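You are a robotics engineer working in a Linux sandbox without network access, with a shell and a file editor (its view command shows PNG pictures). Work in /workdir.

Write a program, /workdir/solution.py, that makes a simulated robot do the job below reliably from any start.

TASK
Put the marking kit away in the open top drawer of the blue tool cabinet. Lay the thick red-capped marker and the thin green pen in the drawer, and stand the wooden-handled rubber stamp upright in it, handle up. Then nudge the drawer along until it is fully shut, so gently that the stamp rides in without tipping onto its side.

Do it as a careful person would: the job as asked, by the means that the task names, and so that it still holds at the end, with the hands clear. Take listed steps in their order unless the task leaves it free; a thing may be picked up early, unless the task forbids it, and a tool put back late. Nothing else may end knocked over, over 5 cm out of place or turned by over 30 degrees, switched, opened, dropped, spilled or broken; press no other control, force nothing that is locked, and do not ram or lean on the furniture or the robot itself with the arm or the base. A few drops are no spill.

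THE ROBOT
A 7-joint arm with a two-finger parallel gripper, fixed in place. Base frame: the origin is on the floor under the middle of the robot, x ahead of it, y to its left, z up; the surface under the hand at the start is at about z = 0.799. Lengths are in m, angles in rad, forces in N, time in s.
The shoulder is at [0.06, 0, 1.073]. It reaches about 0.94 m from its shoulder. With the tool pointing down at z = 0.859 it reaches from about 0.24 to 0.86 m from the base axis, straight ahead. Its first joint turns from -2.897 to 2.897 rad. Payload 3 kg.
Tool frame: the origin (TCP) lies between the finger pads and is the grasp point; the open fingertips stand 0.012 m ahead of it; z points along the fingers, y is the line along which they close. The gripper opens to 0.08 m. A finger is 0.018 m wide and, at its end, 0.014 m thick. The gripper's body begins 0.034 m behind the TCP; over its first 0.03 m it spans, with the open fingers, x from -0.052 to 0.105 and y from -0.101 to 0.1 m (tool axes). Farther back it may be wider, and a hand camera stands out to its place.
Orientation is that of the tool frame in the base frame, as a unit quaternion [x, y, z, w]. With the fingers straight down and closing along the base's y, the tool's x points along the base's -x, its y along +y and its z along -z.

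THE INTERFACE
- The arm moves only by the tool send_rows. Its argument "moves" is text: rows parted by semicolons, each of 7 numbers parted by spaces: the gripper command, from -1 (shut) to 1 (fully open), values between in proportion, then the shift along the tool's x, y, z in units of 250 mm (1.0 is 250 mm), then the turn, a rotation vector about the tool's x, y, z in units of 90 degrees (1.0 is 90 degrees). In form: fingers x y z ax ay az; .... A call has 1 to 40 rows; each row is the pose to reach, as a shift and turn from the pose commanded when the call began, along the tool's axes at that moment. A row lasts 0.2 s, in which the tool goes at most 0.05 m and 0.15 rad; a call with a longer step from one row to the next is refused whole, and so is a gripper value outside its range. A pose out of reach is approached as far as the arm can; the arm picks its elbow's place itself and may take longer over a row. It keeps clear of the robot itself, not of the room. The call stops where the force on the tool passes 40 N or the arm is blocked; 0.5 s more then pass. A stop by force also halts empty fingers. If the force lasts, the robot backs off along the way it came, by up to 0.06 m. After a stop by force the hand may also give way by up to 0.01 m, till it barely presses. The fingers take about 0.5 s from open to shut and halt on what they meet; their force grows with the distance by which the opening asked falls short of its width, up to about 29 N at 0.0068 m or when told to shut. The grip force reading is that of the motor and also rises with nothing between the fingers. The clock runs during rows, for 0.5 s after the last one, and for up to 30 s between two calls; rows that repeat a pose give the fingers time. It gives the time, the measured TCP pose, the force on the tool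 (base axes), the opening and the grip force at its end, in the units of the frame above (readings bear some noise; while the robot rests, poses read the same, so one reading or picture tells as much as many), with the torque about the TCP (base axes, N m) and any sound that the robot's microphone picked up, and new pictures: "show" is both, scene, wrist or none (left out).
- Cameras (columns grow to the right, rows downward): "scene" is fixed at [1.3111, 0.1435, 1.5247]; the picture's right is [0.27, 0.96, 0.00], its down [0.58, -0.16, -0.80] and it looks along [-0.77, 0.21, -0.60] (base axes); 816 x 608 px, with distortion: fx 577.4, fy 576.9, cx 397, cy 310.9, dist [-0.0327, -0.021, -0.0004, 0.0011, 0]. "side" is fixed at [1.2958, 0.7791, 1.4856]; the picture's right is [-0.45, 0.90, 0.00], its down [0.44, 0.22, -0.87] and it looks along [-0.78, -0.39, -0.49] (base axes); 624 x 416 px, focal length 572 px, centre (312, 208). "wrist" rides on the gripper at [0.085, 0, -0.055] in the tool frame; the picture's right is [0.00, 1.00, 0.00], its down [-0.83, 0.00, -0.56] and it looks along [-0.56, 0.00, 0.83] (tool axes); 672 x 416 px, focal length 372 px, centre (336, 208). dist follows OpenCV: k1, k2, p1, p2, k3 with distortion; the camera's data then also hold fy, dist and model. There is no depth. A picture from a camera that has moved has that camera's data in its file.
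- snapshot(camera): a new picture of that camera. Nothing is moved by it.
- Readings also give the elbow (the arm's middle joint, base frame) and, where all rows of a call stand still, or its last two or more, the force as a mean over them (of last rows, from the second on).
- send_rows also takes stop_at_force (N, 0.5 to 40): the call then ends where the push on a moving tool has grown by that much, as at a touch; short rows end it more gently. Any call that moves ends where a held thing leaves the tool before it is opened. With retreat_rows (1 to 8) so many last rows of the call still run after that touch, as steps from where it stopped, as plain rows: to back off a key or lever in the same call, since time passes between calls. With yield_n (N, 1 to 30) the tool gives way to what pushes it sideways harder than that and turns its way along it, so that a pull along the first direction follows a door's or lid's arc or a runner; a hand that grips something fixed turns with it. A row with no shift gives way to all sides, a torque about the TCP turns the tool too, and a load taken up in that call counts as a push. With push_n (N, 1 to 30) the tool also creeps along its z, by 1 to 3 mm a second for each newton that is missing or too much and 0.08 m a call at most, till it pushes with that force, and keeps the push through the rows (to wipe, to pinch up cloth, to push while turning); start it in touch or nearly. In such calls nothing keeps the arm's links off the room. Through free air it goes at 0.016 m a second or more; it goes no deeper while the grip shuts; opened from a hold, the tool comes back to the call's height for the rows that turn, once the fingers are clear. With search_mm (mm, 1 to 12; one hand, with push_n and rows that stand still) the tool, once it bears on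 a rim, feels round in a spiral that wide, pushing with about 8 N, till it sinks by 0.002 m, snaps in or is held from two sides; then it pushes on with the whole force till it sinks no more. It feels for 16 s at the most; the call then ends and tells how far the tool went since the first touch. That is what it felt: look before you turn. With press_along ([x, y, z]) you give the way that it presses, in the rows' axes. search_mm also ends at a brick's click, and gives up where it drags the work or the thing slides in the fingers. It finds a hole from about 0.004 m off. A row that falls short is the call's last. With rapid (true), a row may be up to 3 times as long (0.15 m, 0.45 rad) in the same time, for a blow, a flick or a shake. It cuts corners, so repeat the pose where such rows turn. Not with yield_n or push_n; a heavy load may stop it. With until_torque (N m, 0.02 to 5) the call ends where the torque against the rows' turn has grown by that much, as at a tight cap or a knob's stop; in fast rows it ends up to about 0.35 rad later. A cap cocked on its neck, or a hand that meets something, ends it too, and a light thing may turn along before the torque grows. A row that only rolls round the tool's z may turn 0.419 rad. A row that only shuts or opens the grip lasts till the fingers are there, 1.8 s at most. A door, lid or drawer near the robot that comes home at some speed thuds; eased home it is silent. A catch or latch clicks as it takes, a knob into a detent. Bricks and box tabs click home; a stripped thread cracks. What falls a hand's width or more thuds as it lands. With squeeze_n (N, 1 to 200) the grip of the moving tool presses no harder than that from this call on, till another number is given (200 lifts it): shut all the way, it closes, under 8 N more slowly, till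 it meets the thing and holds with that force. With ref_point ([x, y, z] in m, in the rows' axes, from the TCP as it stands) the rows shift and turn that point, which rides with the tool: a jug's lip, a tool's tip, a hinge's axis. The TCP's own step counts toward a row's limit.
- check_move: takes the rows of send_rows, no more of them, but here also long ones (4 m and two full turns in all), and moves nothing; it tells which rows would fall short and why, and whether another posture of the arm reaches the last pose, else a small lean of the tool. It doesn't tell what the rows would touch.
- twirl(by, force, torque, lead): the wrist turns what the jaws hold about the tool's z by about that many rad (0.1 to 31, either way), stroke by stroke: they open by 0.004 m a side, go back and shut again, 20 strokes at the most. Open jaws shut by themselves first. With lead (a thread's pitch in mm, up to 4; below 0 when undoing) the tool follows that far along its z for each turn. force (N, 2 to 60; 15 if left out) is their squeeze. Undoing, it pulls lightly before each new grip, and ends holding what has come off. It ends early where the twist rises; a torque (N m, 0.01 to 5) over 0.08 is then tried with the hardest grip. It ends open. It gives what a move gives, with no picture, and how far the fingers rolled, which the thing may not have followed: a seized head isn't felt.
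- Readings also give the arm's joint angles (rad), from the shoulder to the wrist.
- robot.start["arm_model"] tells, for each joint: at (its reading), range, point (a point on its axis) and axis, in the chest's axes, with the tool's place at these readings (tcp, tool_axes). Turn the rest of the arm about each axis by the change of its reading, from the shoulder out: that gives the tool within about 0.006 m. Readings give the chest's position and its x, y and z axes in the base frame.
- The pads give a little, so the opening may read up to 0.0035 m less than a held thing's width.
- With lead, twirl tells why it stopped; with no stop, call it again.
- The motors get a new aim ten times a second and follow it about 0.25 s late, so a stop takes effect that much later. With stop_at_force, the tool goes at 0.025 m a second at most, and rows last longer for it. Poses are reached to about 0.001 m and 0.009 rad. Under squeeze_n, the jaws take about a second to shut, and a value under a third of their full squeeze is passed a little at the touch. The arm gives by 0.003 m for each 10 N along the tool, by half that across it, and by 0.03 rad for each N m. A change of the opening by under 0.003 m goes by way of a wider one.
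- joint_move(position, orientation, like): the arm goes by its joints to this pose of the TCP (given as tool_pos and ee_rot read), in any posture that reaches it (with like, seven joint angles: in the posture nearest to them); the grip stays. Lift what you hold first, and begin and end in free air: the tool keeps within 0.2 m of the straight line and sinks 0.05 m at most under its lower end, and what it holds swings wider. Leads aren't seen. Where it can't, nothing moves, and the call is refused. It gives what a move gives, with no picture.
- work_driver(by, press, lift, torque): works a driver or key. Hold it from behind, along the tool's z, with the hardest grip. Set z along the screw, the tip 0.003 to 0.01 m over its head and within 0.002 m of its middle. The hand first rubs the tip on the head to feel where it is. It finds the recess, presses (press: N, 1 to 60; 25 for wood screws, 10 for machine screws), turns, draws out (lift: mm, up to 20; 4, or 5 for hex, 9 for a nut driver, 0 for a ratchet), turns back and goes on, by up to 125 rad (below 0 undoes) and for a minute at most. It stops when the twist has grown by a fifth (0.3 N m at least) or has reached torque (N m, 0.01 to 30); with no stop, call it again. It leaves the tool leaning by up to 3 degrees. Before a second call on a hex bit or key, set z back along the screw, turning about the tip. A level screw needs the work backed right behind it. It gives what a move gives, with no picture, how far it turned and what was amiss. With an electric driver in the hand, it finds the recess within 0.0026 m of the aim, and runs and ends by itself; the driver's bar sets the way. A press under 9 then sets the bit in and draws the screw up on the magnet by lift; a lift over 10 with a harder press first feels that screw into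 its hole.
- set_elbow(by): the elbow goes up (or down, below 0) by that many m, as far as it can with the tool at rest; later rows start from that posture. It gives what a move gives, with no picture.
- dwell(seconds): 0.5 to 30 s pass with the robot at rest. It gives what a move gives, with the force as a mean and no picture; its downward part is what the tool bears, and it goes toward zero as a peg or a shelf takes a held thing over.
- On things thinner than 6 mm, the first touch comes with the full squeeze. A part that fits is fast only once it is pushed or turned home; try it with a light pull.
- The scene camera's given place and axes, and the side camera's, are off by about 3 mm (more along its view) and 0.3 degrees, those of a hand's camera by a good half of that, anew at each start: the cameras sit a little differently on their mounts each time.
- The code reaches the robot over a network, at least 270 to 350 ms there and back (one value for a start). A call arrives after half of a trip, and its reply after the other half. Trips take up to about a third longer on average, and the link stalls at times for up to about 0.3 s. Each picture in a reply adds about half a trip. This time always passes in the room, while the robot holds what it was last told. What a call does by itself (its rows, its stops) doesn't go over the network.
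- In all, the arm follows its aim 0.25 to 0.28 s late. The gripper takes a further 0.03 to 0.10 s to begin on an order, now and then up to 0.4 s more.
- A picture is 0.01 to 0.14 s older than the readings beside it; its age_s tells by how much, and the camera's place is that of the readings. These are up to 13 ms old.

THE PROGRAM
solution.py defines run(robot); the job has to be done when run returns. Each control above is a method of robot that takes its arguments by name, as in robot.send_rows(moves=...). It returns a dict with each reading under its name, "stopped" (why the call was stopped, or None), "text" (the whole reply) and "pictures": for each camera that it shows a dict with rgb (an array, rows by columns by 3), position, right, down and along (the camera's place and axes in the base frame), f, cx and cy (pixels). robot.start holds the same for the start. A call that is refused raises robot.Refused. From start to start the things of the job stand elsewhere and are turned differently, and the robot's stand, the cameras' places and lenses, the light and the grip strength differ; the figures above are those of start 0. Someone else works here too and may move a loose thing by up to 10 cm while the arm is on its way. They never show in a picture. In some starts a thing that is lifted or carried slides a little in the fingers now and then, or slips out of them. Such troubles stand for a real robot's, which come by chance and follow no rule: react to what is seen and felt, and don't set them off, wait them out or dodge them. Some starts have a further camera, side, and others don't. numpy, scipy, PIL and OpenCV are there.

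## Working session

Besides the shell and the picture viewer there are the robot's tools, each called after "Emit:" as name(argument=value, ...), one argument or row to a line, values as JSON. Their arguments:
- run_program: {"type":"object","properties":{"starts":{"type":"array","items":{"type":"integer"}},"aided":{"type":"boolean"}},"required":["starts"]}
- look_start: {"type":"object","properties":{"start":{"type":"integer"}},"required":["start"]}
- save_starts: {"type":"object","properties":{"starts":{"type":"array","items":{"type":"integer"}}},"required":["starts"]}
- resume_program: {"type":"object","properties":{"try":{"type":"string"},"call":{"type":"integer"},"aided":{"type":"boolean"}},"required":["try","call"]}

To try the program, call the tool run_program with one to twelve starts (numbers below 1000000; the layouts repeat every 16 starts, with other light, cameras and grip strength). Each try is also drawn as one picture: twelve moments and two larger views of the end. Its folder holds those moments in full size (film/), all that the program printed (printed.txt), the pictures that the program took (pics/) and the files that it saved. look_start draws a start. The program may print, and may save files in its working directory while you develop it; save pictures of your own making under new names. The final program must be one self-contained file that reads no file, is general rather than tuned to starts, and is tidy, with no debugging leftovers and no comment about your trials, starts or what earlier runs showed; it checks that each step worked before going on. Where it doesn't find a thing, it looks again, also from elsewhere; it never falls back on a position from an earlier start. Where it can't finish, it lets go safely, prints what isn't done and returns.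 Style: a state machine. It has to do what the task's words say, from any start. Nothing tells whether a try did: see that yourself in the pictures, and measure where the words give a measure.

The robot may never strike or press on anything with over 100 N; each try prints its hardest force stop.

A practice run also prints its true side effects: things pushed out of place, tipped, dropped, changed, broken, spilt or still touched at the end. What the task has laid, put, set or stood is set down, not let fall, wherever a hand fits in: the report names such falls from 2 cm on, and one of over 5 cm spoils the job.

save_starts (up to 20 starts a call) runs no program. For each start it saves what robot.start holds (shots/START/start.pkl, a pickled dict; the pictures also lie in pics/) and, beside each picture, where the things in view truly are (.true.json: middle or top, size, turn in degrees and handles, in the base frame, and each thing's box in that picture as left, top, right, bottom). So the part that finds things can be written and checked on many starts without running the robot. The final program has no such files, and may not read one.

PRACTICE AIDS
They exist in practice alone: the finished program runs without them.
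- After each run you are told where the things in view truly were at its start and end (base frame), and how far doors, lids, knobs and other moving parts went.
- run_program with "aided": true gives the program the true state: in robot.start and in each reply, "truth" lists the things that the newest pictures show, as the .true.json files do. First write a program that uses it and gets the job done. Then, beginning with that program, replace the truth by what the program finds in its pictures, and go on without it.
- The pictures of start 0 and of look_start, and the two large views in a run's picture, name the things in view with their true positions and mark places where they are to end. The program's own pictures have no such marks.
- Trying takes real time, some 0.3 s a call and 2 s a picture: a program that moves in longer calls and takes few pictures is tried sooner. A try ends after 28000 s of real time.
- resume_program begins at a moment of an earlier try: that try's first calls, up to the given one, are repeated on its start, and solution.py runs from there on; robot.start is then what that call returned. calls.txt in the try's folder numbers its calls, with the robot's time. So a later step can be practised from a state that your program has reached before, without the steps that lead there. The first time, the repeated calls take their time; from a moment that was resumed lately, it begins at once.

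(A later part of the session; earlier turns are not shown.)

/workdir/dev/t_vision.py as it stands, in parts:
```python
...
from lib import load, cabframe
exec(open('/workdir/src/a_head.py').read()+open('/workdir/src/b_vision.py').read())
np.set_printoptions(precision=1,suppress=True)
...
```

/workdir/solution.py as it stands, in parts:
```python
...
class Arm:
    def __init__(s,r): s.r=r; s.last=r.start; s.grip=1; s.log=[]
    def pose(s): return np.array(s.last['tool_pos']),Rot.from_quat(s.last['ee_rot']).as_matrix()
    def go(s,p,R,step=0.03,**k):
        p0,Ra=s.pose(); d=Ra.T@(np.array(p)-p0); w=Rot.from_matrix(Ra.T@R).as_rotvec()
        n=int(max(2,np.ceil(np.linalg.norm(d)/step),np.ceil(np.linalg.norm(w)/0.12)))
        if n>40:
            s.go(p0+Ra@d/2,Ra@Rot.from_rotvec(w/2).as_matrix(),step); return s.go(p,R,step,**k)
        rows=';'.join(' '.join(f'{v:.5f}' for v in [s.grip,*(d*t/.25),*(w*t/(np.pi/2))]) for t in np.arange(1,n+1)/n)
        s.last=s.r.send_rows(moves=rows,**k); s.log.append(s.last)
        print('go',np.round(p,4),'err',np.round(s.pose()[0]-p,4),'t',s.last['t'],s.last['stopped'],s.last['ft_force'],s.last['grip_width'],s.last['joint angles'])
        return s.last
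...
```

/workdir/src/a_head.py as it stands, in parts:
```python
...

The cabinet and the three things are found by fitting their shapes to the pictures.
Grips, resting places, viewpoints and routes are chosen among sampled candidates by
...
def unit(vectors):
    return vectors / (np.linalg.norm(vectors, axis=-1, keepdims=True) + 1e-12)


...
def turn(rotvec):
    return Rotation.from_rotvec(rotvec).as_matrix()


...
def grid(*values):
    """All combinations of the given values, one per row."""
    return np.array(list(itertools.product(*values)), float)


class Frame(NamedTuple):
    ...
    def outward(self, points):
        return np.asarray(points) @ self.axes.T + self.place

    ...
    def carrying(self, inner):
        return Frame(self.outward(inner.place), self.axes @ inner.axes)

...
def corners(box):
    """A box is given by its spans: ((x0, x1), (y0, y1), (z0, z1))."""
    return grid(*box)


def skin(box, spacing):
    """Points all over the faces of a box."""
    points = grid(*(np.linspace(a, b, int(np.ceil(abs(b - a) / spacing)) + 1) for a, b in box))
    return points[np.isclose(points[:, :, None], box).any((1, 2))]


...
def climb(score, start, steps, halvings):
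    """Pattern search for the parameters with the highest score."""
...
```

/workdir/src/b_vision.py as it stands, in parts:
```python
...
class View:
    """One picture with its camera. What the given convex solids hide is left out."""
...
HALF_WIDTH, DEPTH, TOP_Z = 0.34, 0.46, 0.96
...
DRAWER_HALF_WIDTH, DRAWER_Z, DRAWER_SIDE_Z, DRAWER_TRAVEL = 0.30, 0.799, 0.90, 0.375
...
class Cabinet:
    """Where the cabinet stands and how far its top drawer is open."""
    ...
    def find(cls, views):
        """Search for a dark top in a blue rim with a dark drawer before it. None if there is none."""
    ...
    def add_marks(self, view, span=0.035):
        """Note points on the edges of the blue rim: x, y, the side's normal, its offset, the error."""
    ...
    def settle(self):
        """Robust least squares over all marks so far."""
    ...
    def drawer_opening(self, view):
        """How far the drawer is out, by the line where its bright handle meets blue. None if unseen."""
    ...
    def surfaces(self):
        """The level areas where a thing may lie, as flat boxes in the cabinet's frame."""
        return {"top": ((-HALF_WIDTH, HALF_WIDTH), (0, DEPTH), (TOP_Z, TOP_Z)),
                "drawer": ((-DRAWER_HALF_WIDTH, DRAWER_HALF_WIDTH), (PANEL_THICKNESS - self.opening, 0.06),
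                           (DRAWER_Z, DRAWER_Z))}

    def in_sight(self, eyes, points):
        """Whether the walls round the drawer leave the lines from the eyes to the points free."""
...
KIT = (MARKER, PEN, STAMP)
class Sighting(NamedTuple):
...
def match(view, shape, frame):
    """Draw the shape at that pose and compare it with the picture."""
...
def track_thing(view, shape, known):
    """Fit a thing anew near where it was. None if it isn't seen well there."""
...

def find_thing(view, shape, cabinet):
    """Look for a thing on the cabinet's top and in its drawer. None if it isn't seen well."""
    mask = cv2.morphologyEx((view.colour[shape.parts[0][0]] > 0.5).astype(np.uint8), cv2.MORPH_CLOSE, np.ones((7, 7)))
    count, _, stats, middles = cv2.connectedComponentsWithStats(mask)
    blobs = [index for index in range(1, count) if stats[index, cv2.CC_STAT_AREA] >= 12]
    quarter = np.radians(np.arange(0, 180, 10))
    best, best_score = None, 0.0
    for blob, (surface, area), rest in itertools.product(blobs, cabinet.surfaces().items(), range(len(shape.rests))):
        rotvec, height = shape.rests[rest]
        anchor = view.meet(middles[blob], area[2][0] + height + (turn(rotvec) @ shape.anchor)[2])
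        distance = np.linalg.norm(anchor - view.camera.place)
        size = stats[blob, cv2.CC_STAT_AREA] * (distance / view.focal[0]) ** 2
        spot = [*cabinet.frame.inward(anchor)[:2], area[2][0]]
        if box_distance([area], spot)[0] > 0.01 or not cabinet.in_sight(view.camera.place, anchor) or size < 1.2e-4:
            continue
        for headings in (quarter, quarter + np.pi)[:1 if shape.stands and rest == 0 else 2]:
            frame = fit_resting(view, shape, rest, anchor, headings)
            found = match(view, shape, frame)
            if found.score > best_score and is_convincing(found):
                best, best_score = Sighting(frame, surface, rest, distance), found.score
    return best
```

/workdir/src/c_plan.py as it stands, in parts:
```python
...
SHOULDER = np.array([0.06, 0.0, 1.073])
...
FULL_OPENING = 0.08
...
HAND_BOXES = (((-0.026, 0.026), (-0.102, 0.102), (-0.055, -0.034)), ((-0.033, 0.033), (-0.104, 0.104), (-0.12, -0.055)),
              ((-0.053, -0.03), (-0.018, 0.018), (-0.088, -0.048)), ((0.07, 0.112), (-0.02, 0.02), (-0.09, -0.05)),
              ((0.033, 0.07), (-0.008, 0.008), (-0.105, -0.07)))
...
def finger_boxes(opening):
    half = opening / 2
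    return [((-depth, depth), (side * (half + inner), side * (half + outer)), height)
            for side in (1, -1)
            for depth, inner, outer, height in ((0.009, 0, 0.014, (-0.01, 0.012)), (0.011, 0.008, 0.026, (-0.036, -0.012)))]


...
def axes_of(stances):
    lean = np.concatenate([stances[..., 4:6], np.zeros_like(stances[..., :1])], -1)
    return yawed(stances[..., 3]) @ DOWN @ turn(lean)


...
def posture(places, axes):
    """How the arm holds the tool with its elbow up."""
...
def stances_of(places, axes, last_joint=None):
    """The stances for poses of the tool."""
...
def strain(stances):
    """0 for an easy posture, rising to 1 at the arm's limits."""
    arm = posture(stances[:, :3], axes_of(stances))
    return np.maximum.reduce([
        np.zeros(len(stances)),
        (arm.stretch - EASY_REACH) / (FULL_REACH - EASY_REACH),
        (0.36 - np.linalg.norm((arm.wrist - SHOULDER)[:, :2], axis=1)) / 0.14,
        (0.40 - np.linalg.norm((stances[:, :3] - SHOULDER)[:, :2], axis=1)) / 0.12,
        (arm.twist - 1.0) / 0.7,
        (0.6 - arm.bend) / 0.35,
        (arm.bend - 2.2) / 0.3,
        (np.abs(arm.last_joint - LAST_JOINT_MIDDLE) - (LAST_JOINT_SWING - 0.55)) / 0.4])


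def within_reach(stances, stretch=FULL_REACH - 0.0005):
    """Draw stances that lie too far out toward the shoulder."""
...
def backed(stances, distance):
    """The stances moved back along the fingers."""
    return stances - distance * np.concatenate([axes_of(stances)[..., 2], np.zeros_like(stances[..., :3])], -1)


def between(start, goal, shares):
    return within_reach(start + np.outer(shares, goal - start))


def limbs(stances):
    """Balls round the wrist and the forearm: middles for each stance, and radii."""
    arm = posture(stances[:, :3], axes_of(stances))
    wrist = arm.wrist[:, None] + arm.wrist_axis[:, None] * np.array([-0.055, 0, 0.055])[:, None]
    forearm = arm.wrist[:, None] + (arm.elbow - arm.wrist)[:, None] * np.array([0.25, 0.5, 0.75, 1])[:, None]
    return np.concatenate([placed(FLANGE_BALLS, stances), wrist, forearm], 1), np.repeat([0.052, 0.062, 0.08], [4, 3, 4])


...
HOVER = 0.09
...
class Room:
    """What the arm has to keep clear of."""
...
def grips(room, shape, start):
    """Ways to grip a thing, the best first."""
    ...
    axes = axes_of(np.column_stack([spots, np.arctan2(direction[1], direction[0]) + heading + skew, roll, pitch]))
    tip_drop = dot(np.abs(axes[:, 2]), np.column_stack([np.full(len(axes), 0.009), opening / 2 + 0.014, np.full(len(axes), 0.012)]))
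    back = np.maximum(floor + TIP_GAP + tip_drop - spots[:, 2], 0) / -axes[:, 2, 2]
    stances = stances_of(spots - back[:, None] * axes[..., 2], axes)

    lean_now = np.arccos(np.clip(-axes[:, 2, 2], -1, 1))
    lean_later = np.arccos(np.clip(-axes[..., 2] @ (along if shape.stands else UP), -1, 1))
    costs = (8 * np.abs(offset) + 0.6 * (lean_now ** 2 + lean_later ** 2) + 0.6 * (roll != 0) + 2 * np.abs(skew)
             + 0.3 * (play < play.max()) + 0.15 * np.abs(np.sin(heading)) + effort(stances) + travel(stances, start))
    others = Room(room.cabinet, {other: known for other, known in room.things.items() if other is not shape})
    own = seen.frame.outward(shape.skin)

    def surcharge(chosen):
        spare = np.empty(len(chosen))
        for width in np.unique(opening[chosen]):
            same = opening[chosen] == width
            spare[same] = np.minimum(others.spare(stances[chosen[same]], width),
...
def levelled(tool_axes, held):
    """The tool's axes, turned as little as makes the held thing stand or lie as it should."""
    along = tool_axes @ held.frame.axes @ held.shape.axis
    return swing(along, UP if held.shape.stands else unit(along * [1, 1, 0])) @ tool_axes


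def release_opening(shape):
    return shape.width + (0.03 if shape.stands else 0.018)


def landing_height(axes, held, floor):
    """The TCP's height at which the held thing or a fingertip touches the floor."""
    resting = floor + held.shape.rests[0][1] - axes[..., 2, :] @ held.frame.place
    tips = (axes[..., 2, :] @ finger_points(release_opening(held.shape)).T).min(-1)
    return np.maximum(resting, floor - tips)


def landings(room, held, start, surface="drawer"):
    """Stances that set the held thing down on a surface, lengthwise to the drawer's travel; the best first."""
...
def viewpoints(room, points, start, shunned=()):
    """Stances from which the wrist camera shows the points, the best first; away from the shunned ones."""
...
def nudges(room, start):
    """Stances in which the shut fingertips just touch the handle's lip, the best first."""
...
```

```bash
cd /workdir; python3 - <<'EOF'
s=open('src/c_plan.py').read()
s=s.replace("(0.36 - np.linalg.norm((arm.wrist - SHOULDER)[:, :2], axis=1)) / 0.14","(0.29 - np.linalg.norm((arm.wrist - SHOULDER)[:, :2], axis=1)) / 0.10")
s=s.replace("(0.40 - np.linalg.norm((stances[:, :3] - SHOULDER)[:, :2], axis=1)) / 0.12","(0.35 - np.linalg.norm((stances[:, :3] - SHOULDER)[:, :2], axis=1)) / 0.09")
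s=s.replace("+ 0.3 * (play < play.max()) + 0.15 * np.abs(np.sin(heading))","+ 0.3 * (play < play.max()) + 0.15 * np.abs(np.sin(heading)) + 0.7 * np.minimum(pitch, 0) ** 2\n            ")
open('src/c_plan.py','w').write(s)
s=open('src/b_vision.py').read()
s=s.replace('''def find_thing(view, shape, cabinet):''','''def fit_held(view, shape, tool, expected):
    """How a thing sits between the fingers, in the tool frame. None if it isn't seen well."""
    def posed(pitch, x, z, roll=0.0, spin=0.0):
        return Frame(np.array([x, 0, z]), turn([roll, pitch, 0])).carrying(
            Frame(expected.place, expected.axes @ turn(spin * np.array(shape.axis))))

    def score(guess):
        return match(view, shape, tool.carrying(posed(*guess))).score

    steps = (0.08, 0.004, 0.003, 0.06, 0.15)[:5 if shape.stands else 3]
    starts = [(pitch, 0, 0, 0, 0)[:len(steps)] for pitch in (0, -0.3, 0.3)]
    best, _ = max((climb(score, start, steps, 2) for start in starts), key=lambda result: result[1])
    found = match(view, shape, tool.carrying(posed(*best)))
    print("   held fit", shape.name, np.round(best, 4), np.round(found, 2), np.round(match(view, shape, tool.carrying(expected)), 2))
    return posed(*best) if found.quality > 0.75 and found.visible > 0.15 else None


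def find_thing(view, shape, cabinet):''')
open('src/b_vision.py','w').write(s)
EOF
cat > src/d_job.py <<'EOF'
# --------------------------------------------------------------------------- moving the arm

class Setback(Exception):
    """A step did not work; the job goes on from what is then seen."""


class Arm:
    """The robot, moved by stances."""

    ROW_TIME, MOST_ROWS = 0.2, 40

    def __init__(self, robot):
        self.robot, self.reading = robot, robot.start
        self.opening = FULL_OPENING

    @property
    def tool(self):
        return Frame(np.array(self.reading["tool_pos"]), Rotation.from_quat(self.reading["ee_rot"]).as_matrix())

    @property
    def stance(self):
        return stances_of(*self.tool, last_joint=self.reading["joint angles"][6])

    @property
    def width(self):
        return self.reading["grip_width"]

    def send(self, steps, openings, **options):
        """Send rows of shifts and turns. Returns why the call was stopped, or None."""
        rows = np.column_stack([2 * np.array(openings) / FULL_OPENING - 1, steps[:, :3] / 0.25, steps[:, 3:] / (np.pi / 2)])
        moves = ";".join(" ".join(f"{value:.5f}" for value in row) for row in rows)
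        self.reading = self.robot.send_rows(moves=moves, **options)
        self.opening = openings[-1]
        r = self.reading
        print("   send", r["t"], len(rows), r["tool_pos"], r["ft_force"], r["grip_width"], r["gripper_force"], r["joint angles"], options, r["stopped"], r.get("sound", ""))
        return self.reading["stopped"]

    def follow(self, stances, **options):
        tool = self.tool
        steps = np.column_stack([tool.inward(stances[:, :3]), Rotation.from_matrix(tool.axes.T @ axes_of(stances)).as_rotvec()])
        return self.send(steps, [self.opening] * len(steps), **options)

    def glide(self, goal, speed=0.2):
        """Go to a stance through free air, easing in and out; speed is the highest on the way."""
        start = self.stance
        shift, rotation = np.linalg.norm((goal - start)[:3]), np.abs((goal - start)[3]) + np.linalg.norm((goal - start)[4:])
        if shift < 0.0015 and rotation < 0.012:
            return
        count = int(np.ceil(1.5 * max(shift, rotation * 0.32) / (speed * self.ROW_TIME))) + 1
        if count > self.MOST_ROWS or rotation > 2.6:
            self.glide(between(start, goal, [0.5])[0], speed)
            return self.glide(goal, speed)
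        shares = np.arange(1, count + 1) / count
        stopped = self.follow(between(start, goal, shares ** 2 * (3 - 2 * shares)))
        if stopped:
            raise Setback(f"the move was stopped: {stopped}")

    def feel(self, goal, speed, force):
        """Go slowly toward a stance till the push grows by that force. Returns why it stopped early, or None."""
        start = self.stance
        count = int(np.clip(np.ceil(np.linalg.norm((goal - start)[:3]) / (speed * self.ROW_TIME)), 2, self.MOST_ROWS))
        return self.follow(between(start, goal, np.arange(1, count + 1) / count), stop_at_force=force)

    def fingers(self, opening, step=0.02):
        """Open or shut the fingers where the tool is, by that much in each row."""
        if abs(opening - self.opening) > 0.001:
            count = max(1, int(abs(opening - self.width) / step))
            openings = [*np.linspace(self.width, opening, count + 1)[1:].clip(0, FULL_OPENING), opening]
            self.send(np.zeros((len(openings), 6)), openings)

    def keep_elbow_up(self):
        sag = posture(*self.tool).elbow[2] - self.reading["elbow"][2]
        if sag > 0.02:
            self.reading = self.robot.set_elbow(by=float(sag))
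            print("   elbow", sag, self.reading["text"].replace("\n", " | "))

    def view(self, camera, reply=None):
        """A picture without what the robot itself hides; a new one unless a reply is given."""
        picture = (reply or self.robot.snapshot(camera=camera))["pictures"][camera]
        boxes = finger_boxes(self.width) + (list(HAND_BOXES) if camera != "wrist" else [])
        hiding = [self.tool.outward(corners([(min(span) - 0.002, max(span) + 0.002) for span in box])) for box in boxes]
        if camera != "wrist":
            middles, radii = limbs(self.stance[None])
            ball = unit(skin(((-1, 1),) * 3, 1))
            hiding += [middle + radius * ball for middle, radius in zip(middles[0], radii)]
        return View(picture, hiding)


# --------------------------------------------------------------------------- the job

class State(enum.Enum):
    LOCATE = enum.auto()
    SURVEY = enum.auto()
    CHOOSE = enum.auto()
    SEARCH = enum.auto()
    APPROACH = enum.auto()
    GRIP = enum.auto()
    CARRY = enum.auto()
    SET_DOWN = enum.auto()
    CHECK = enum.auto()
    INSPECT = enum.auto()
    NUDGE = enum.auto()
    CONFIRM = enum.auto()
    RECOVER = enum.auto()
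    GIVE_UP = enum.auto()
    END = enum.auto()


class Job:
    """Each state has a method of its name, which returns the next state."""

    MOST_STEPS, MOST_GRIPS, MOST_SETBACKS, MOST_NUDGES = 220, 8, 16, 4

    def __init__(self, robot):
        self.arm = Arm(robot)
        self.fixed_cameras = [name for name in robot.start["pictures"] if name != "wrist"]
        self.cabinet = None
        self.things = {}            # the newest sighting of each thing that is not in the hand
        self.camera_error = {}      # of each fixed camera against the wrist camera
        self.stowed = set()
        self.abandoned = set()
        self.grips_tried = dict.fromkeys(KIT, 0)
        self.setbacks = self.nudges_tried = 0
        self.target = self.destination = self.grip = self.held = None
        self.shut = False

    def run(self):
        state = State.LOCATE
        for step in itertools.count():
            if state is State.END:
                break
            if step >= self.MOST_STEPS or self.setbacks > self.MOST_SETBACKS:
                state = State.GIVE_UP
            print(state.name, self.target.name if self.target else "")
            try:
                state = getattr(self, "do_" + state.name.lower())()
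            except (Setback, self.arm.robot.Refused) as setback:
                print(f"{state.name.lower()}: {setback}")
                self.setbacks += 1
                state = State.END if state is State.GIVE_UP else State.RECOVER
        undone = [f"the {shape.name} is not put away" for shape in KIT if shape not in self.stowed]
        undone += [] if self.shut else ["the drawer is not shut"]
        print("Not done: " + "; ".join(undone) + "." if undone else "The kit is put away and the drawer is shut.")

    # ----- seeing and moving

    def room(self, without=None):
        return Room(self.cabinet, {shape: seen for shape, seen in self.things.items() if shape is not without})

    def look(self, cameras=()):
        """Bring the things' places up to date. Returns the wrist view and the things that it shows well."""
        view = self.arm.view("wrist")
        self.cabinet.add_marks(view)
        self.cabinet.settle()
        loose = [shape for shape in KIT if self.held is None or shape is not self.held.shape]
        shown = set()
        for shape in loose:
            known = self.things.get(shape)
            seen = find_thing(view, shape, self.cabinet)
            if known and known.distance < 0.7 and (not seen or seen.rest == known.rest):
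                seen = track_thing(view, shape, known) or seen
            if seen:
                self.things[shape] = seen
                shown.add(shape)
            elif known and self.cabinet.in_sight(view.camera.place, known.frame.place):
                found = match(view, shape, known.frame)
                if found.visible > 0.7 and found.quality < 0.15:
                    del self.things[shape]
        for camera in cameras:
            self.look_from_afar(camera, self.arm.view(camera), loose, shown)
        for shape, seen in self.things.items():
            print("   sees", shape.name, shape in shown, seen.surface, seen.rest, np.round(seen.frame.place, 4), round(np.degrees(np.arctan2(seen.frame.axes[1, 0], seen.frame.axes[0, 0]))), round(seen.distance, 2), np.round(match(view, shape, seen.frame)[1:], 2))
        print("   cabinet", np.round(self.cabinet.stand, 4), self.cabinet.drawer_opening(view))
        return view, shown

    def look_from_afar(self, camera, view, shapes, shown):
        """Let a fixed camera report the things that the wrist camera doesn't show and that have moved."""
        for shape in sorted(shapes, key=lambda shape: shape not in shown):
            seen, known = find_thing(view, shape, self.cabinet), self.things.get(shape)
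            if seen is None:
                continue
            shift = known and seen.frame.outward(shape.anchor) - known.frame.outward(shape.anchor)
            error = self.camera_error.get(camera, np.zeros(3))
            if shape in shown:
                if np.linalg.norm(shift) < 0.035 and seen.rest == known.rest == 0:
                    self.camera_error[camera] = shift * [1, 1, 0]
            elif known is None or (np.linalg.norm(shift - error) > 0.02 and match(view, shape, seen.frame).visible > 0.85):
                self.things[shape] = seen._replace(frame=Frame(seen.frame.place - error, seen.frame.axes))

    def go(self, goals):
        """Go to the first of the goals to which there is a way. Returns whether there was one."""
        for goal in goals:
            route = self.room().route(self.arm.stance, goal, self.arm.width, self.held)
            if route:
                for stance in route:
                    self.arm.glide(stance)
                self.arm.keep_elbow_up()
                return True
        return False

    def look_over(self, surface, across, shunned=(), cameras=()):
        """Look at a stretch of the top or of the drawer with the wrist camera."""
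        _, (front, back), (height, _) = self.cabinet.surfaces()[surface]
        along = np.linspace(front, back, 7) if surface == "top" else np.linspace(front + 0.03, -0.02, 7)
        points = self.cabinet.frame.outward(grid(np.linspace(*across, 7), along, [height]))
        return self.look_at(points, shunned, cameras)

    def look_at(self, points, shunned=(), cameras=()):
        if not self.go(viewpoints(self.room(), points, self.arm.stance, shunned)):
            print("no way to a viewpoint; looking from here")
        self.arm.fingers(FULL_OPENING)
        return self.look(cameras)

    def plan_grip(self, shape, surface, room=None):
        """The best grip from which the thing can be set down on that surface, or None."""
        room, start = room or self.room(), self.arm.stance
        rest = Room(self.cabinet, {other: seen for other, seen in room.things.items() if other is not shape})
        for grip in grips(room, shape, start):
            lifted = self.lifted(grip.stance)
            if next(landings(rest, grip.held, lifted, surface), None) is not None and \
                    room.route(start, backed(grip.stance, HOVER), FULL_OPENING):
                return grip
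        return None

    @staticmethod
    def lifted(stance, by=0.025):
        return within_reach(stance + [0, 0, by, 0, 0, 0])

    def check_hold(self):
        """Make sure that the thing is still in the fingers, and see how it sits there."""
        shape = self.held.shape
        if self.arm.width < 0.4 * shape.width:
            raise Setback(f"the {shape.name} is no longer in the fingers")
        frame = fit_held(self.arm.view("wrist"), shape, self.arm.tool, self.held.frame)

    # ----- the states

    def do_locate(self):
        start = self.arm.robot.start
        views = {camera: self.arm.view(camera, start) for camera in start["pictures"]}
        self.cabinet = Cabinet.find(list(views.values()))
        if self.cabinet is None:
            return State.GIVE_UP
        openings = [opening for opening in map(self.cabinet.drawer_opening, views.values()) if opening is not None]
        self.cabinet.opening = float(np.median(openings))
        for camera in self.fixed_cameras:
            self.look_from_afar(camera, views[camera], KIT, set())
        return State.SURVEY

    def do_survey(self):
        across = [self.cabinet.frame.inward(seen.frame.place)[0] for seen in self.things.values() if seen.surface == "top"]
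        middle = np.clip(np.mean(across or [0.0]), 0.17 - HALF_WIDTH, HALF_WIDTH - 0.17)
        self.look_over("top", (middle - 0.17, middle + 0.17), cameras=self.fixed_cameras[:1])
        return State.CHOOSE

    def do_choose(self):
        todo = [shape for shape in KIT if shape not in self.stowed | self.abandoned]
        if not todo:
            return State.GIVE_UP if self.abandoned else State.INSPECT
        self.target, self.destination = todo[0], "drawer"
        if self.target not in self.things:
            return State.SEARCH
        if self.grips_tried[self.target] >= self.MOST_GRIPS:
            self.abandoned.add(self.target)
            return State.CHOOSE
        self.grip = self.plan_grip(self.target, "drawer")
        if self.grip is None:
            self.abandoned.add(self.target)
            return State.CHOOSE
        return State.APPROACH

    def do_search(self):
        shunned = []
        areas = [("top", (-HALF_WIDTH, 0.0)), ("drawer", (-DRAWER_HALF_WIDTH, DRAWER_HALF_WIDTH)), ("top", (0.0, HALF_WIDTH))]
        for surface, across in areas * 2:
            self.look_over(surface, across, shunned, self.fixed_cameras)
            if self.target in self.things:
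                return State.CHOOSE
            shunned.append(self.arm.stance)
        print(f"the {self.target.name} is nowhere to be seen")
        self.abandoned.add(self.target)
        return State.CHOOSE

    def do_approach(self):
        """Hover before the thing, and look again till the grip that is planned from there stays the same."""
        for _ in range(4):
            hover = within_reach(backed(self.grip.stance, HOVER))
            if not self.go([hover]):
                raise Setback("there is no way to the thing")
            self.arm.fingers(FULL_OPENING)
            if self.target not in self.look(self.fixed_cameras[:1])[1]:
                self.things.pop(self.target, None)
                return State.SEARCH
            before, self.grip = self.grip, self.plan_grip(self.target, self.destination)
            if self.grip is None:
                return State.CHOOSE
            change = self.grip.stance - before.stance
            print("   grip", np.round(self.grip.stance, 3), self.grip.opening)
            if np.linalg.norm(change[:3]) < 0.03 and np.linalg.norm(change[3:]) < 0.35:
                return State.GRIP
        raise Setback(f"the {self.target.name} doesn't keep its place")

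    def do_grip(self):
        shape, grip, arm = self.target, self.grip, self.arm
        self.grips_tried[shape] += 1
        self.stowed.discard(shape)
        arm.fingers(grip.opening)
        arm.glide(within_reach(backed(grip.stance, 0.07)))
        arm.glide(within_reach(backed(grip.stance, 0.035)), 0.08)
        self.arm.view("wrist")
        stopped = arm.feel(grip.stance, 0.02, 5)
        print("   miss", np.round(arm.stance - grip.stance, 4))
        if stopped and np.linalg.norm((arm.stance - grip.stance)[:3]) > 0.003:
            raise Setback("the fingers met something on the way down")
        self.arm.view("wrist")
        arm.fingers(0.0, 0.005)
        if not 0.6 * shape.width < arm.width < shape.width + 0.008:
            arm.fingers(grip.opening, 0.005)
            raise Setback(f"the fingers did not close on the {shape.name}")
        self.held = grip.held
        del self.things[shape]
        return State.CARRY

    def do_carry(self):
        arm = self.arm
        arm.glide(self.lifted(arm.stance), 0.06)
        self.check_hold()
        room = self.room()
        for landing in landings(room, self.held, arm.stance, self.destination):
            route = room.route(arm.stance, self.lifted(landing, 0.02), arm.width, self.held)
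            if route:
                for stance in route:
                    arm.glide(stance, 0.15)
                return State.SET_DOWN
        raise Setback(f"there is no way to carry the {self.held.shape.name}")

    def do_set_down(self):
        arm, shape = self.arm, self.held.shape
        self.check_hold()
        floor = self.cabinet.surfaces()[self.destination][2][0]
        axes = levelled(arm.tool.axes, self.held)
        goal = stances_of(np.array([*arm.tool.place[:2], landing_height(axes, self.held, floor)]), axes)
        arm.glide(self.lifted(goal, 0.01), 0.04)
        stopped = arm.feel(self.lifted(goal, -0.006), 0.006, 3)
        print("   touch", np.round(arm.stance - goal, 4))
        self.things[shape] = Sighting(arm.tool.carrying(self.held.frame), self.destination, 0, 0.3)
        arm.fingers(release_opening(shape), 0.004)
        self.held = None
        arm.glide(within_reach(backed(arm.stance, 0.045)), 0.06)
        return State.CHECK

    def do_check(self):
        shape = self.target
        self.arm.glide(self.lifted(self.arm.stance, 0.06), 0.1)
        self.arm.fingers(FULL_OPENING)
        if shape not in self.look()[1]:
            self.things.pop(shape, None)
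        seen = self.things.get(shape)
        if seen and seen.surface == "drawer" and seen.rest == 0:
            self.stowed.add(shape)
        return State.CHOOSE

    def do_inspect(self):
        across = [self.cabinet.frame.inward(seen.frame.place)[0] for seen in self.things.values()]
        view, shown = self.look_over("drawer", (min(across) - 0.05, max(across) + 0.05))
        return State.NUDGE

    def do_nudge(self):
        arm, cabinet = self.arm, self.cabinet
        inward = np.append(cabinet.frame.axes[:, 1], np.zeros(3))
        arm.fingers(0.0)
        if not self.go(stance - 0.03 * inward for stance in nudges(self.room(), arm.stance)):
            raise Setback("there is no way to the drawer's handle")
        touch = arm.stance + 0.03 * inward
        arm.feel(touch + 0.015 * inward, 0.008, 20)
        for k in range(1, 5):
            arm.feel(touch + (cabinet.opening - 0.025) * k / 4 * inward, 0.025, 20)
            self.arm.view("scene")
        for k in range(5):
            if arm.feel(touch + (cabinet.opening - 0.015 + 0.01 * k) * inward, 0.006, 10):
                break
        print("   pushed", (arm.stance - touch) @ inward, arm.reading["text"])
        arm.glide(arm.stance - 0.04 * inward, 0.06)
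        return State.CONFIRM

    def do_confirm(self):
        self.arm.glide(self.lifted(self.arm.stance, 0.12))
        self.shut = True
        return State.END

    def do_recover(self):
        arm = self.arm
        self.held = None
        arm.fingers(max(arm.width, 0.04))
        arm.glide(self.lifted(arm.stance, 0.08), 0.08)
        arm.fingers(FULL_OPENING)
        self.look(self.fixed_cameras)
        return State.CHOOSE

    def do_give_up(self):
        return State.END


def run(robot):
    Job(robot).run()
EOF
cat > build.sh <<'EOF'
cat src/a_head.py src/b_vision.py src/c_plan.py src/d_job.py > solution.py && python3 -m py_compile solution.py
EOF
sh build.sh
```

```text
(no output)
```

Emit:
run_program(
  starts=[0],
)

```text
start 0: the program ran to its end; ended at 206 s after 94 calls; force stops 0; side effects: none; picture: runs/003_start0/film.png
truly, at the start (base frame, m): marker pen middle [0.431, 0.718, 0.969], turned -65.0 degrees; top tool cabinet drawer inside top [0.55, 0.299, 0.799], turned 0.0 degrees; pen middle [0.275, 0.706, 0.965], turned -102.0 degrees; rubber stamp middle [0.434, 0.602, 0.999], turned -72.0 degrees; top tool cabinet drawer middle [0.55, 0.199, 0.841], slid to 0.36 (shut 0.0, open 0.375)
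truly, at the end (base frame, m): marker pen middle [0.661, 0.653, 0.808], turned -90.0 degrees; pen middle [0.575, 0.624, 0.804], turned -90.0 degrees; rubber stamp middle [0.486, 0.627, 0.838], turned -90.0 degrees; top tool cabinet drawer middle [0.55, 0.559, 0.841], slid to -0.0 (shut 0.0, open 0.375); lab beaker middle [0.73, 0.56, 1.007], turned 90.0 degrees; polishing cloth middle [0.581, 0.67, 0.961]; second tool cabinet drawer middle [0.55, 0.559, 0.694], slid to 0.0 (shut 0.0, open 0.375); measuring jug middle [0.76, 0.75, 1.032], turned 90.0 degrees
truly, parts that move: top tool cabinet drawer slides from 0 (shut) to 375 (open) mm: 360 at the start, -0 to 360 on the way, -0 at the end; second tool cabinet drawer slides from 0 (shut) to 375 (open) mm: 0 at the start, 0 to 0 on the way, 0 at the end; third tool cabinet drawer slides from 0 (shut) to 375 (open) mm: 0 at the start, 0 to 0 on the way, 0 at the end
469, -0.003, 1.0007] [0.0, -0.4, 0.0] 0.0 22.5 [-0.12, -0.049, -0.009, 2.328, 0.501, 0.988, -2.005] {} None 
   send 167.8 4 [0.5465, -0.0012, 0.9202] [-0.1, -0.8, -0.2] 0.0 22.8 [-0.106, 0.094, 0.003, 2.384, 0.595, 0.799, -2.117] {} None 
   send 174.5 29 [0.5472, 0.0418, 0.9213] [1.2, -3.9, -1.1] 0.0 22.3 [-0.058, 0.084, 0.049, 2.402, 0.62, 0.756, -2.049] {'stop_at_force': 20} None 
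   send 178.4 15 [0.5466, 0.1126, 0.9212] [2.0, -4.5, 0.6] 0.0 22.7 [0.021, 0.093, 0.124, 2.403, 0.661, 0.691, -1.946] {'stop_at_force': 20} None 
   send 183.6 18 [0.5469, 0.1987, 0.9205] [0.7, -5.1, 0.6] 0.0 22.4 [0.119, 0.141, 0.206, 2.358, 0.674, 0.614, -1.796] {'stop_at_force': 20} None 
   send 188.5 17 [0.5472, 0.2823, 0.92] [-0.1, -4.4, 2.0] 0.0 22.5 [0.216, 0.22, 0.264, 2.271, 0.634, 0.55, -1.623] {'stop_at_force': 20} None 
   send 193.3 17 [0.5473, 0.3667, 0.9201] [-1.1, -4.1, 1.1] 0.0 22.9 [0.333, 0.325, 0.283, 2.138, 0.534, 0.515, -1.419] {'stop_at_force': 20} None 
   send 196.6 9 [0.5477, 0.3777, 0.92] [-0.8, -0.3, -0.8] 0.0 22.9 [0.347, 0.342, 0.284, 2.117, 0.524, 0.511, -1.396] {'stop_at_force': 10} None 
   send 199.1 8 [0.548, 0.3866, 0.9204] [-0.4, -0.7, 1.1] 0.0 22.8 [0.367, 0.351, 0.281, 2.107, 0.508, 0.496, -1.365] {'stop_at_force': 10} None 
   send 201.6 9 [0.5479, 0.3909, 0.9198] [-1.0, -1.8, 1.6] 0.0 23.3 [0.365, 0.358, 0.286, 2.098, 0.51, 0.496, -1.368] {'stop_at_force': 10} stopped in row 8: the force on the tool changed by as much as was asked; the commanded pose now lies on the row's line, as far along as the tool got 
   pushed 0.362102421104844 t: 201.6
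tool_pos: [0.5479, 0.3909, 0.9198]
ee_rot: [-0.689, 0.694, 0.145, 0.15]
ft_force: [-1.0, -1.8, 1.6]
torque: [-0.04, 0.0, 0.04]
grip_width: 0.0
gripper_force: 23.3
joint angles: [0.365, 0.358, 0.286, 2.098, 0.51, 0.496, -1.368]
elbow: [0.2256, 0.0872, 1.3403]
joints allow a turn about the tool's z of: [3.665, -3.316]
chest position: [0.0, 0.0002, 1.073]
chest axes: [[1.0, 0.0, 0.0001], [0.0, 1.0, 0.0001], [-0.0001, -0.0001, 1.0]]
heard: click
stopped in row 8: the force on the tool changed by as much as was asked; the commanded pose now lies on the row's line, as far along as the tool got
   send 203.7 6 [0.5473, 0.3509, 0.9196] [0.2, -0.2, -0.1] 0.0 22.6 [0.297, 0.304, 0.297, 2.173, 0.56, 0.503, -1.463] {} None 
CONFIRM stamp
   send 205.8 6 [0.5475, 0.3506, 1.0402] [-0.7, 0.3, 0.2] 0.0 22.7 [0.284, 0.098, 0.279, 2.107, 0.476, 0.761, -1.323] {} None 
The kit is put away and the drawer is shut.
```

```bash
cd /workdir; cat > dev/log.py <<'EOF'
import sys,re,glob
f=glob.glob(f'/workdir/runs/{int(sys.argv[1]):03d}_*/printed.txt')[0]
mode=sys.argv[2] if len(sys.argv)>2 else 'brief'
for l in open(f):
    l=l.rstrip()
    if l.startswith('   send'):
        if mode=='brief' and l.endswith('{} None'): continue
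        if mode!='joints': l=re.sub(r' \[[^\]]*\] \{',' {',l)
        l=l.replace("the force on the tool changed by as much as was asked; the commanded pose now lies on the row's line, as far along as the tool got",'force').replace("'stop_at_force': ",'F')
    if l.startswith('   sees') and ' False ' in l and mode=='brief': continue
    print(l[:230])
EOF
python3 dev/log.py 3 | head -75
```

```text
LOCATE
SURVEY
   sees marker True top 0 [0.4349 0.7193 0.969 ] -65 0.47 [0.96 1.07]
   sees pen True top 0 [0.2785 0.7068 0.965 ] -103 0.41 [0.9  1.13]
   sees stamp True top 0 [0.4356 0.6021 1.024 ] 110 0.44 [0.85 0.92]
   cabinet [0.5413 0.4386 0.0011] 0.36399999999999993
CHOOSE
APPROACH marker
   sees marker True top 0 [0.4322 0.7191 0.969 ] -65 0.15 [0.97 0.92]
   sees pen True top 0 [0.2728 0.707  0.965 ] -103 0.27 [0.97 0.92]
   cabinet [ 0.5424  0.4391 -0.001 ] None
   grip [ 0.434  0.715  0.976  2.01  -0.    -0.291] 0.039
GRIP marker
   send 24.1 9 [0.4338, 0.7146, 0.9756] [0.0, 1.1, -0.6] 0.0391 0.0 {F5} None
   miss [-0.0006 -0.0001  0.     -0.0039  0.0003  0.0002]
CARRY marker
   held fit marker [ 0.04    0.003  -0.0038] [1.377958e+04 9.700000e-01 7.400000e-01] [1.258918e+04 9.800000e-01 7.500000e-01]
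SET_DOWN marker
   held fit marker [ 0.02    0.002  -0.0045] [1.386432e+04 9.800000e-01 7.300000e-01] [1.255624e+04 9.700000e-01 7.500000e-01]
   send 48.0 14 [0.6621, 0.2889, 0.8141] [-0.2, -0.3, 0.4] 0.016 28.7 {F3} stopped in row 12: force
   touch [-0.0002 -0.0002 -0.0005  0.     -0.      0.0013]
CHECK marker
   sees marker True drawer 0 [0.6626 0.2949 0.8076] -90 0.16 [0.98 0.81]
   cabinet [ 0.5424  0.4391 -0.001 ] None
CHOOSE marker
APPROACH pen
   sees pen True top 0 [0.2774 0.707  0.965 ] -103 0.19 [0.88 1.06]
   cabinet [ 0.5484  0.4389 -0.0034] None
   grip [ 0.277  0.707  0.973  1.351 -0.     0.   ] 0.032
GRIP pen
   send 76.4 9 [0.277, 0.7071, 0.9726] [-0.2, 0.5, 0.3] 0.0318 0.1 {F5} None
   miss [-0.0004  0.0001 -0.0009  0.0042 -0.0041  0.0019]
CARRY pen
   held fit pen [-0.14   0.    -0.006] [1.98334e+03 8.30000e-01 4.50000e-01] [1.7785e+03 7.3000e-01 6.1000e-01]
SET_DOWN pen
   held fit pen [-0.26   0.    -0.009] [1.9237e+03 8.8000e-01 3.5000e-01] [1.59478e+03 7.00000e-01 6.10000e-01]
   send 99.4 14 [0.5766, 0.2654, 0.8116] [-0.2, -0.2, 0.5] 0.0086 29.3 {F3} stopped in row 12: force
   touch [ 0.0003  0.0003 -0.0009  0.0056  0.     -0.    ]
CHECK pen
   sees marker True drawer 0 [0.6638 0.2948 0.8076] -91 0.2 [0.96 0.93]
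   sees pen True drawer 0 [0.5771 0.2654 0.8031] -90 0.2 [0.92 1.06]
   cabinet [ 0.5484  0.4389 -0.0034] None
CHOOSE pen
APPROACH stamp
   sees stamp True top 0 [0.4344 0.6027 1.024 ] 107 0.2 [1.   0.73]
   cabinet [ 0.5486  0.4391 -0.0029] None
   grip [ 0.434  0.603  1.024  1.875 -0.     0.   ] 0.066
GRIP stamp
   send 123.5 9 [0.4348, 0.603, 1.0234] [-0.3, -0.3, 0.3] 0.066 0.1 {F5} None
   miss [ 0.0004  0.0003 -0.0006 -0.0031  0.004   0.002 ]
CARRY stamp
   held fit stamp [ 0.04   -0.002   0.0015 -0.03    0.    ] [1.290586e+04 9.900000e-01 7.600000e-01] [1.248026e+04 9.600000e-01 7.400000e-01]
SET_DOWN stamp
   held fit stamp [ 0.06   -0.003   0.0015 -0.015   0.    ] [1.293686e+04 9.900000e-01 7.600000e-01] [1.257401e+04 9.700000e-01 7.400000e-01]
   send 145.4 13 [0.4882, 0.2676, 0.8629] [-0.2, 1.1, 0.6] 0.0254 25.5 {F3} stopped in row 10: force
   touch [ 0.0003  0.0002 -0.0001  0.     -0.     -0.0028]
CHECK stamp
   sees marker True drawer 0 [0.6653 0.2948 0.8076] -91 0.29 [0.96 0.98]
   sees pen True drawer 0 [0.5793 0.2654 0.8031] -91 0.26 [0.92 1.03]
   sees stamp True drawer 0 [0.4867 0.2677 0.8629] 90 0.21 [1.   0.71]
   cabinet [ 0.5486  0.4391 -0.0029] None
CHOOSE stamp
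INSPECT stamp
   sees marker True drawer 0 [0.6633 0.2959 0.8076] -91 0.42 [0.98 1.06]
   sees pen True drawer 0 [0.5766 0.2654 0.8031] -90 0.42 [0.95 1.2 ]
   sees stamp True drawer 0 [0.4867 0.2677 0.8629] 92 0.4 [0.98 0.78]
   cabinet [ 0.5486  0.4391 -0.0029] None
NUDGE stamp
   send 174.5 29 [0.5472, 0.0418, 0.9213] [1.2, -3.9, -1.1] 0.0 22.3 {F20} None
   send 178.4 15 [0.5466, 0.1126, 0.9212] [2.0, -4.5, 0.6] 0.0 22.7 {F20} None
   send 183.6 18 [0.5469, 0.1987, 0.9205] [0.7, -5.1, 0.6] 0.0 22.4 {F20} None
   send 188.5 17 [0.5472, 0.2823, 0.92] [-0.1, -4.4, 2.0] 0.0 22.5 {F20} None
   send 193.3 17 [0.5473, 0.3667, 0.9201] [-1.1, -4.1, 1.1] 0.0 22.9 {F20} None
   send 196.6 9 [0.5477, 0.3777, 0.92] [-0.8, -0.3, -0.8] 0.0 22.9 {F10} None
   send 199.1 8 [0.548, 0.3866, 0.9204] [-0.4, -0.7, 1.1] 0.0 22.8 {F10} None
```

View /workdir/runs/003_start0/film.png

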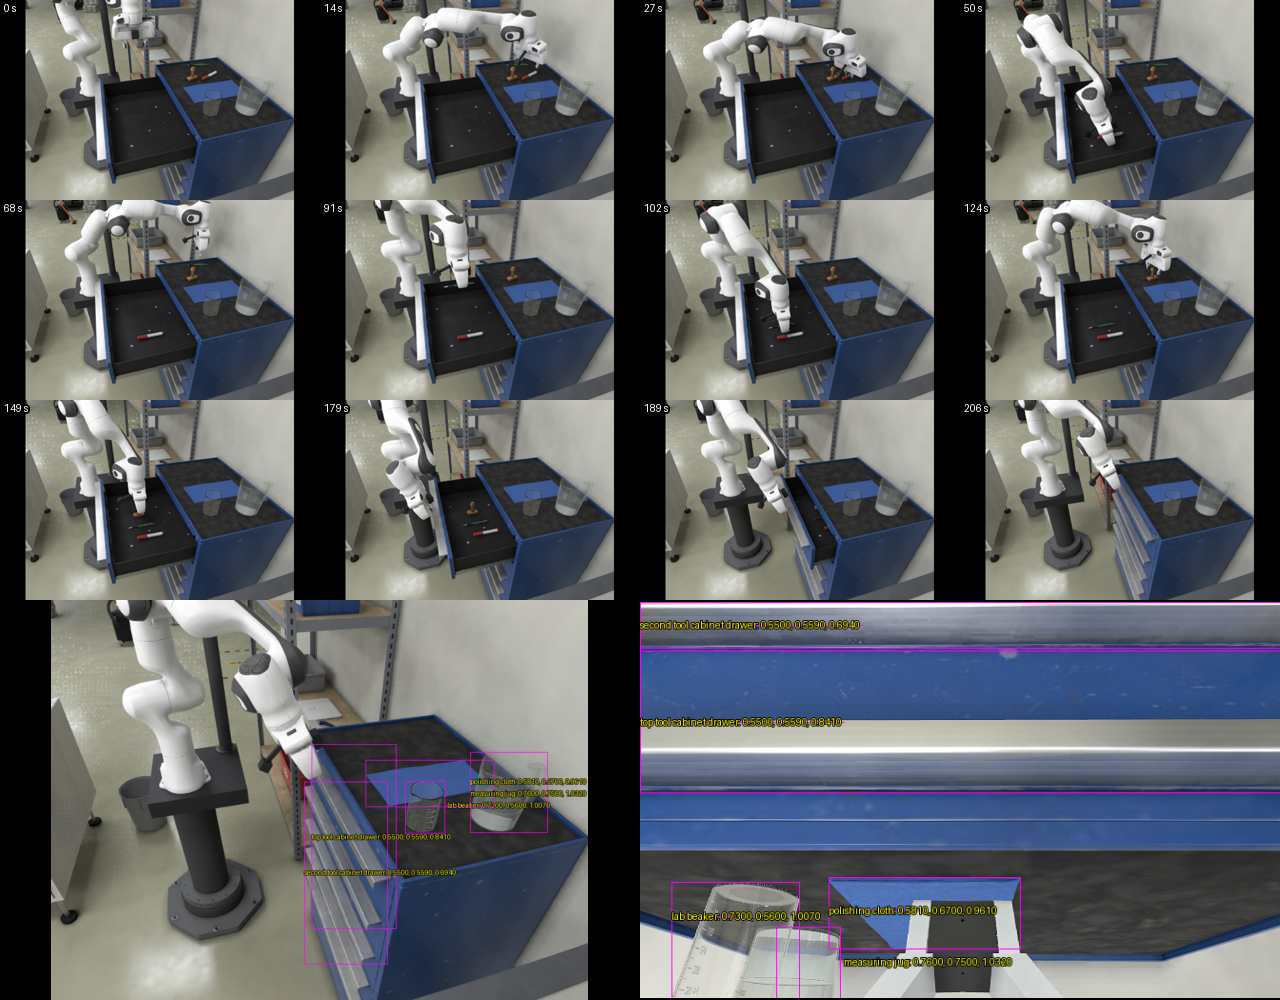

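```bash
cd /workdir; cat > dev/sheet.py <<'EOF'
import sys,glob,cv2,numpy as np
d=glob.glob(f'/workdir/runs/{int(sys.argv[1]):03d}_*')[0]
cam=sys.argv[2]; a,b=int(sys.argv[3]),int(sys.argv[4]); sc=float(sys.argv[5]) if len(sys.argv)>5 else 0.5
cols=int(sys.argv[6]) if len(sys.argv)>6 else 4
ims=[]
for f in sorted(glob.glob(f'{d}/pics/*_{cam}.png'))[a:b]:
    im=cv2.resize(cv2.imread(f),None,fx=sc,fy=sc,interpolation=cv2.INTER_AREA); cv2.putText(im,f.split('/')[-1][:3],(4,16),0,0.55,(0,255,255),1); ims.append(im)
while len(ims)%cols: ims.append(ims[0]*0)
cv2.imwrite('/workdir/dev/o.jpg',np.vstack([np.hstack(ims[k:k+cols]) for k in range(0,len(ims),cols)]),[1,90])
EOF
python3 dev/sheet.py 3 wrist 1 21
```

```text
(no output)
```

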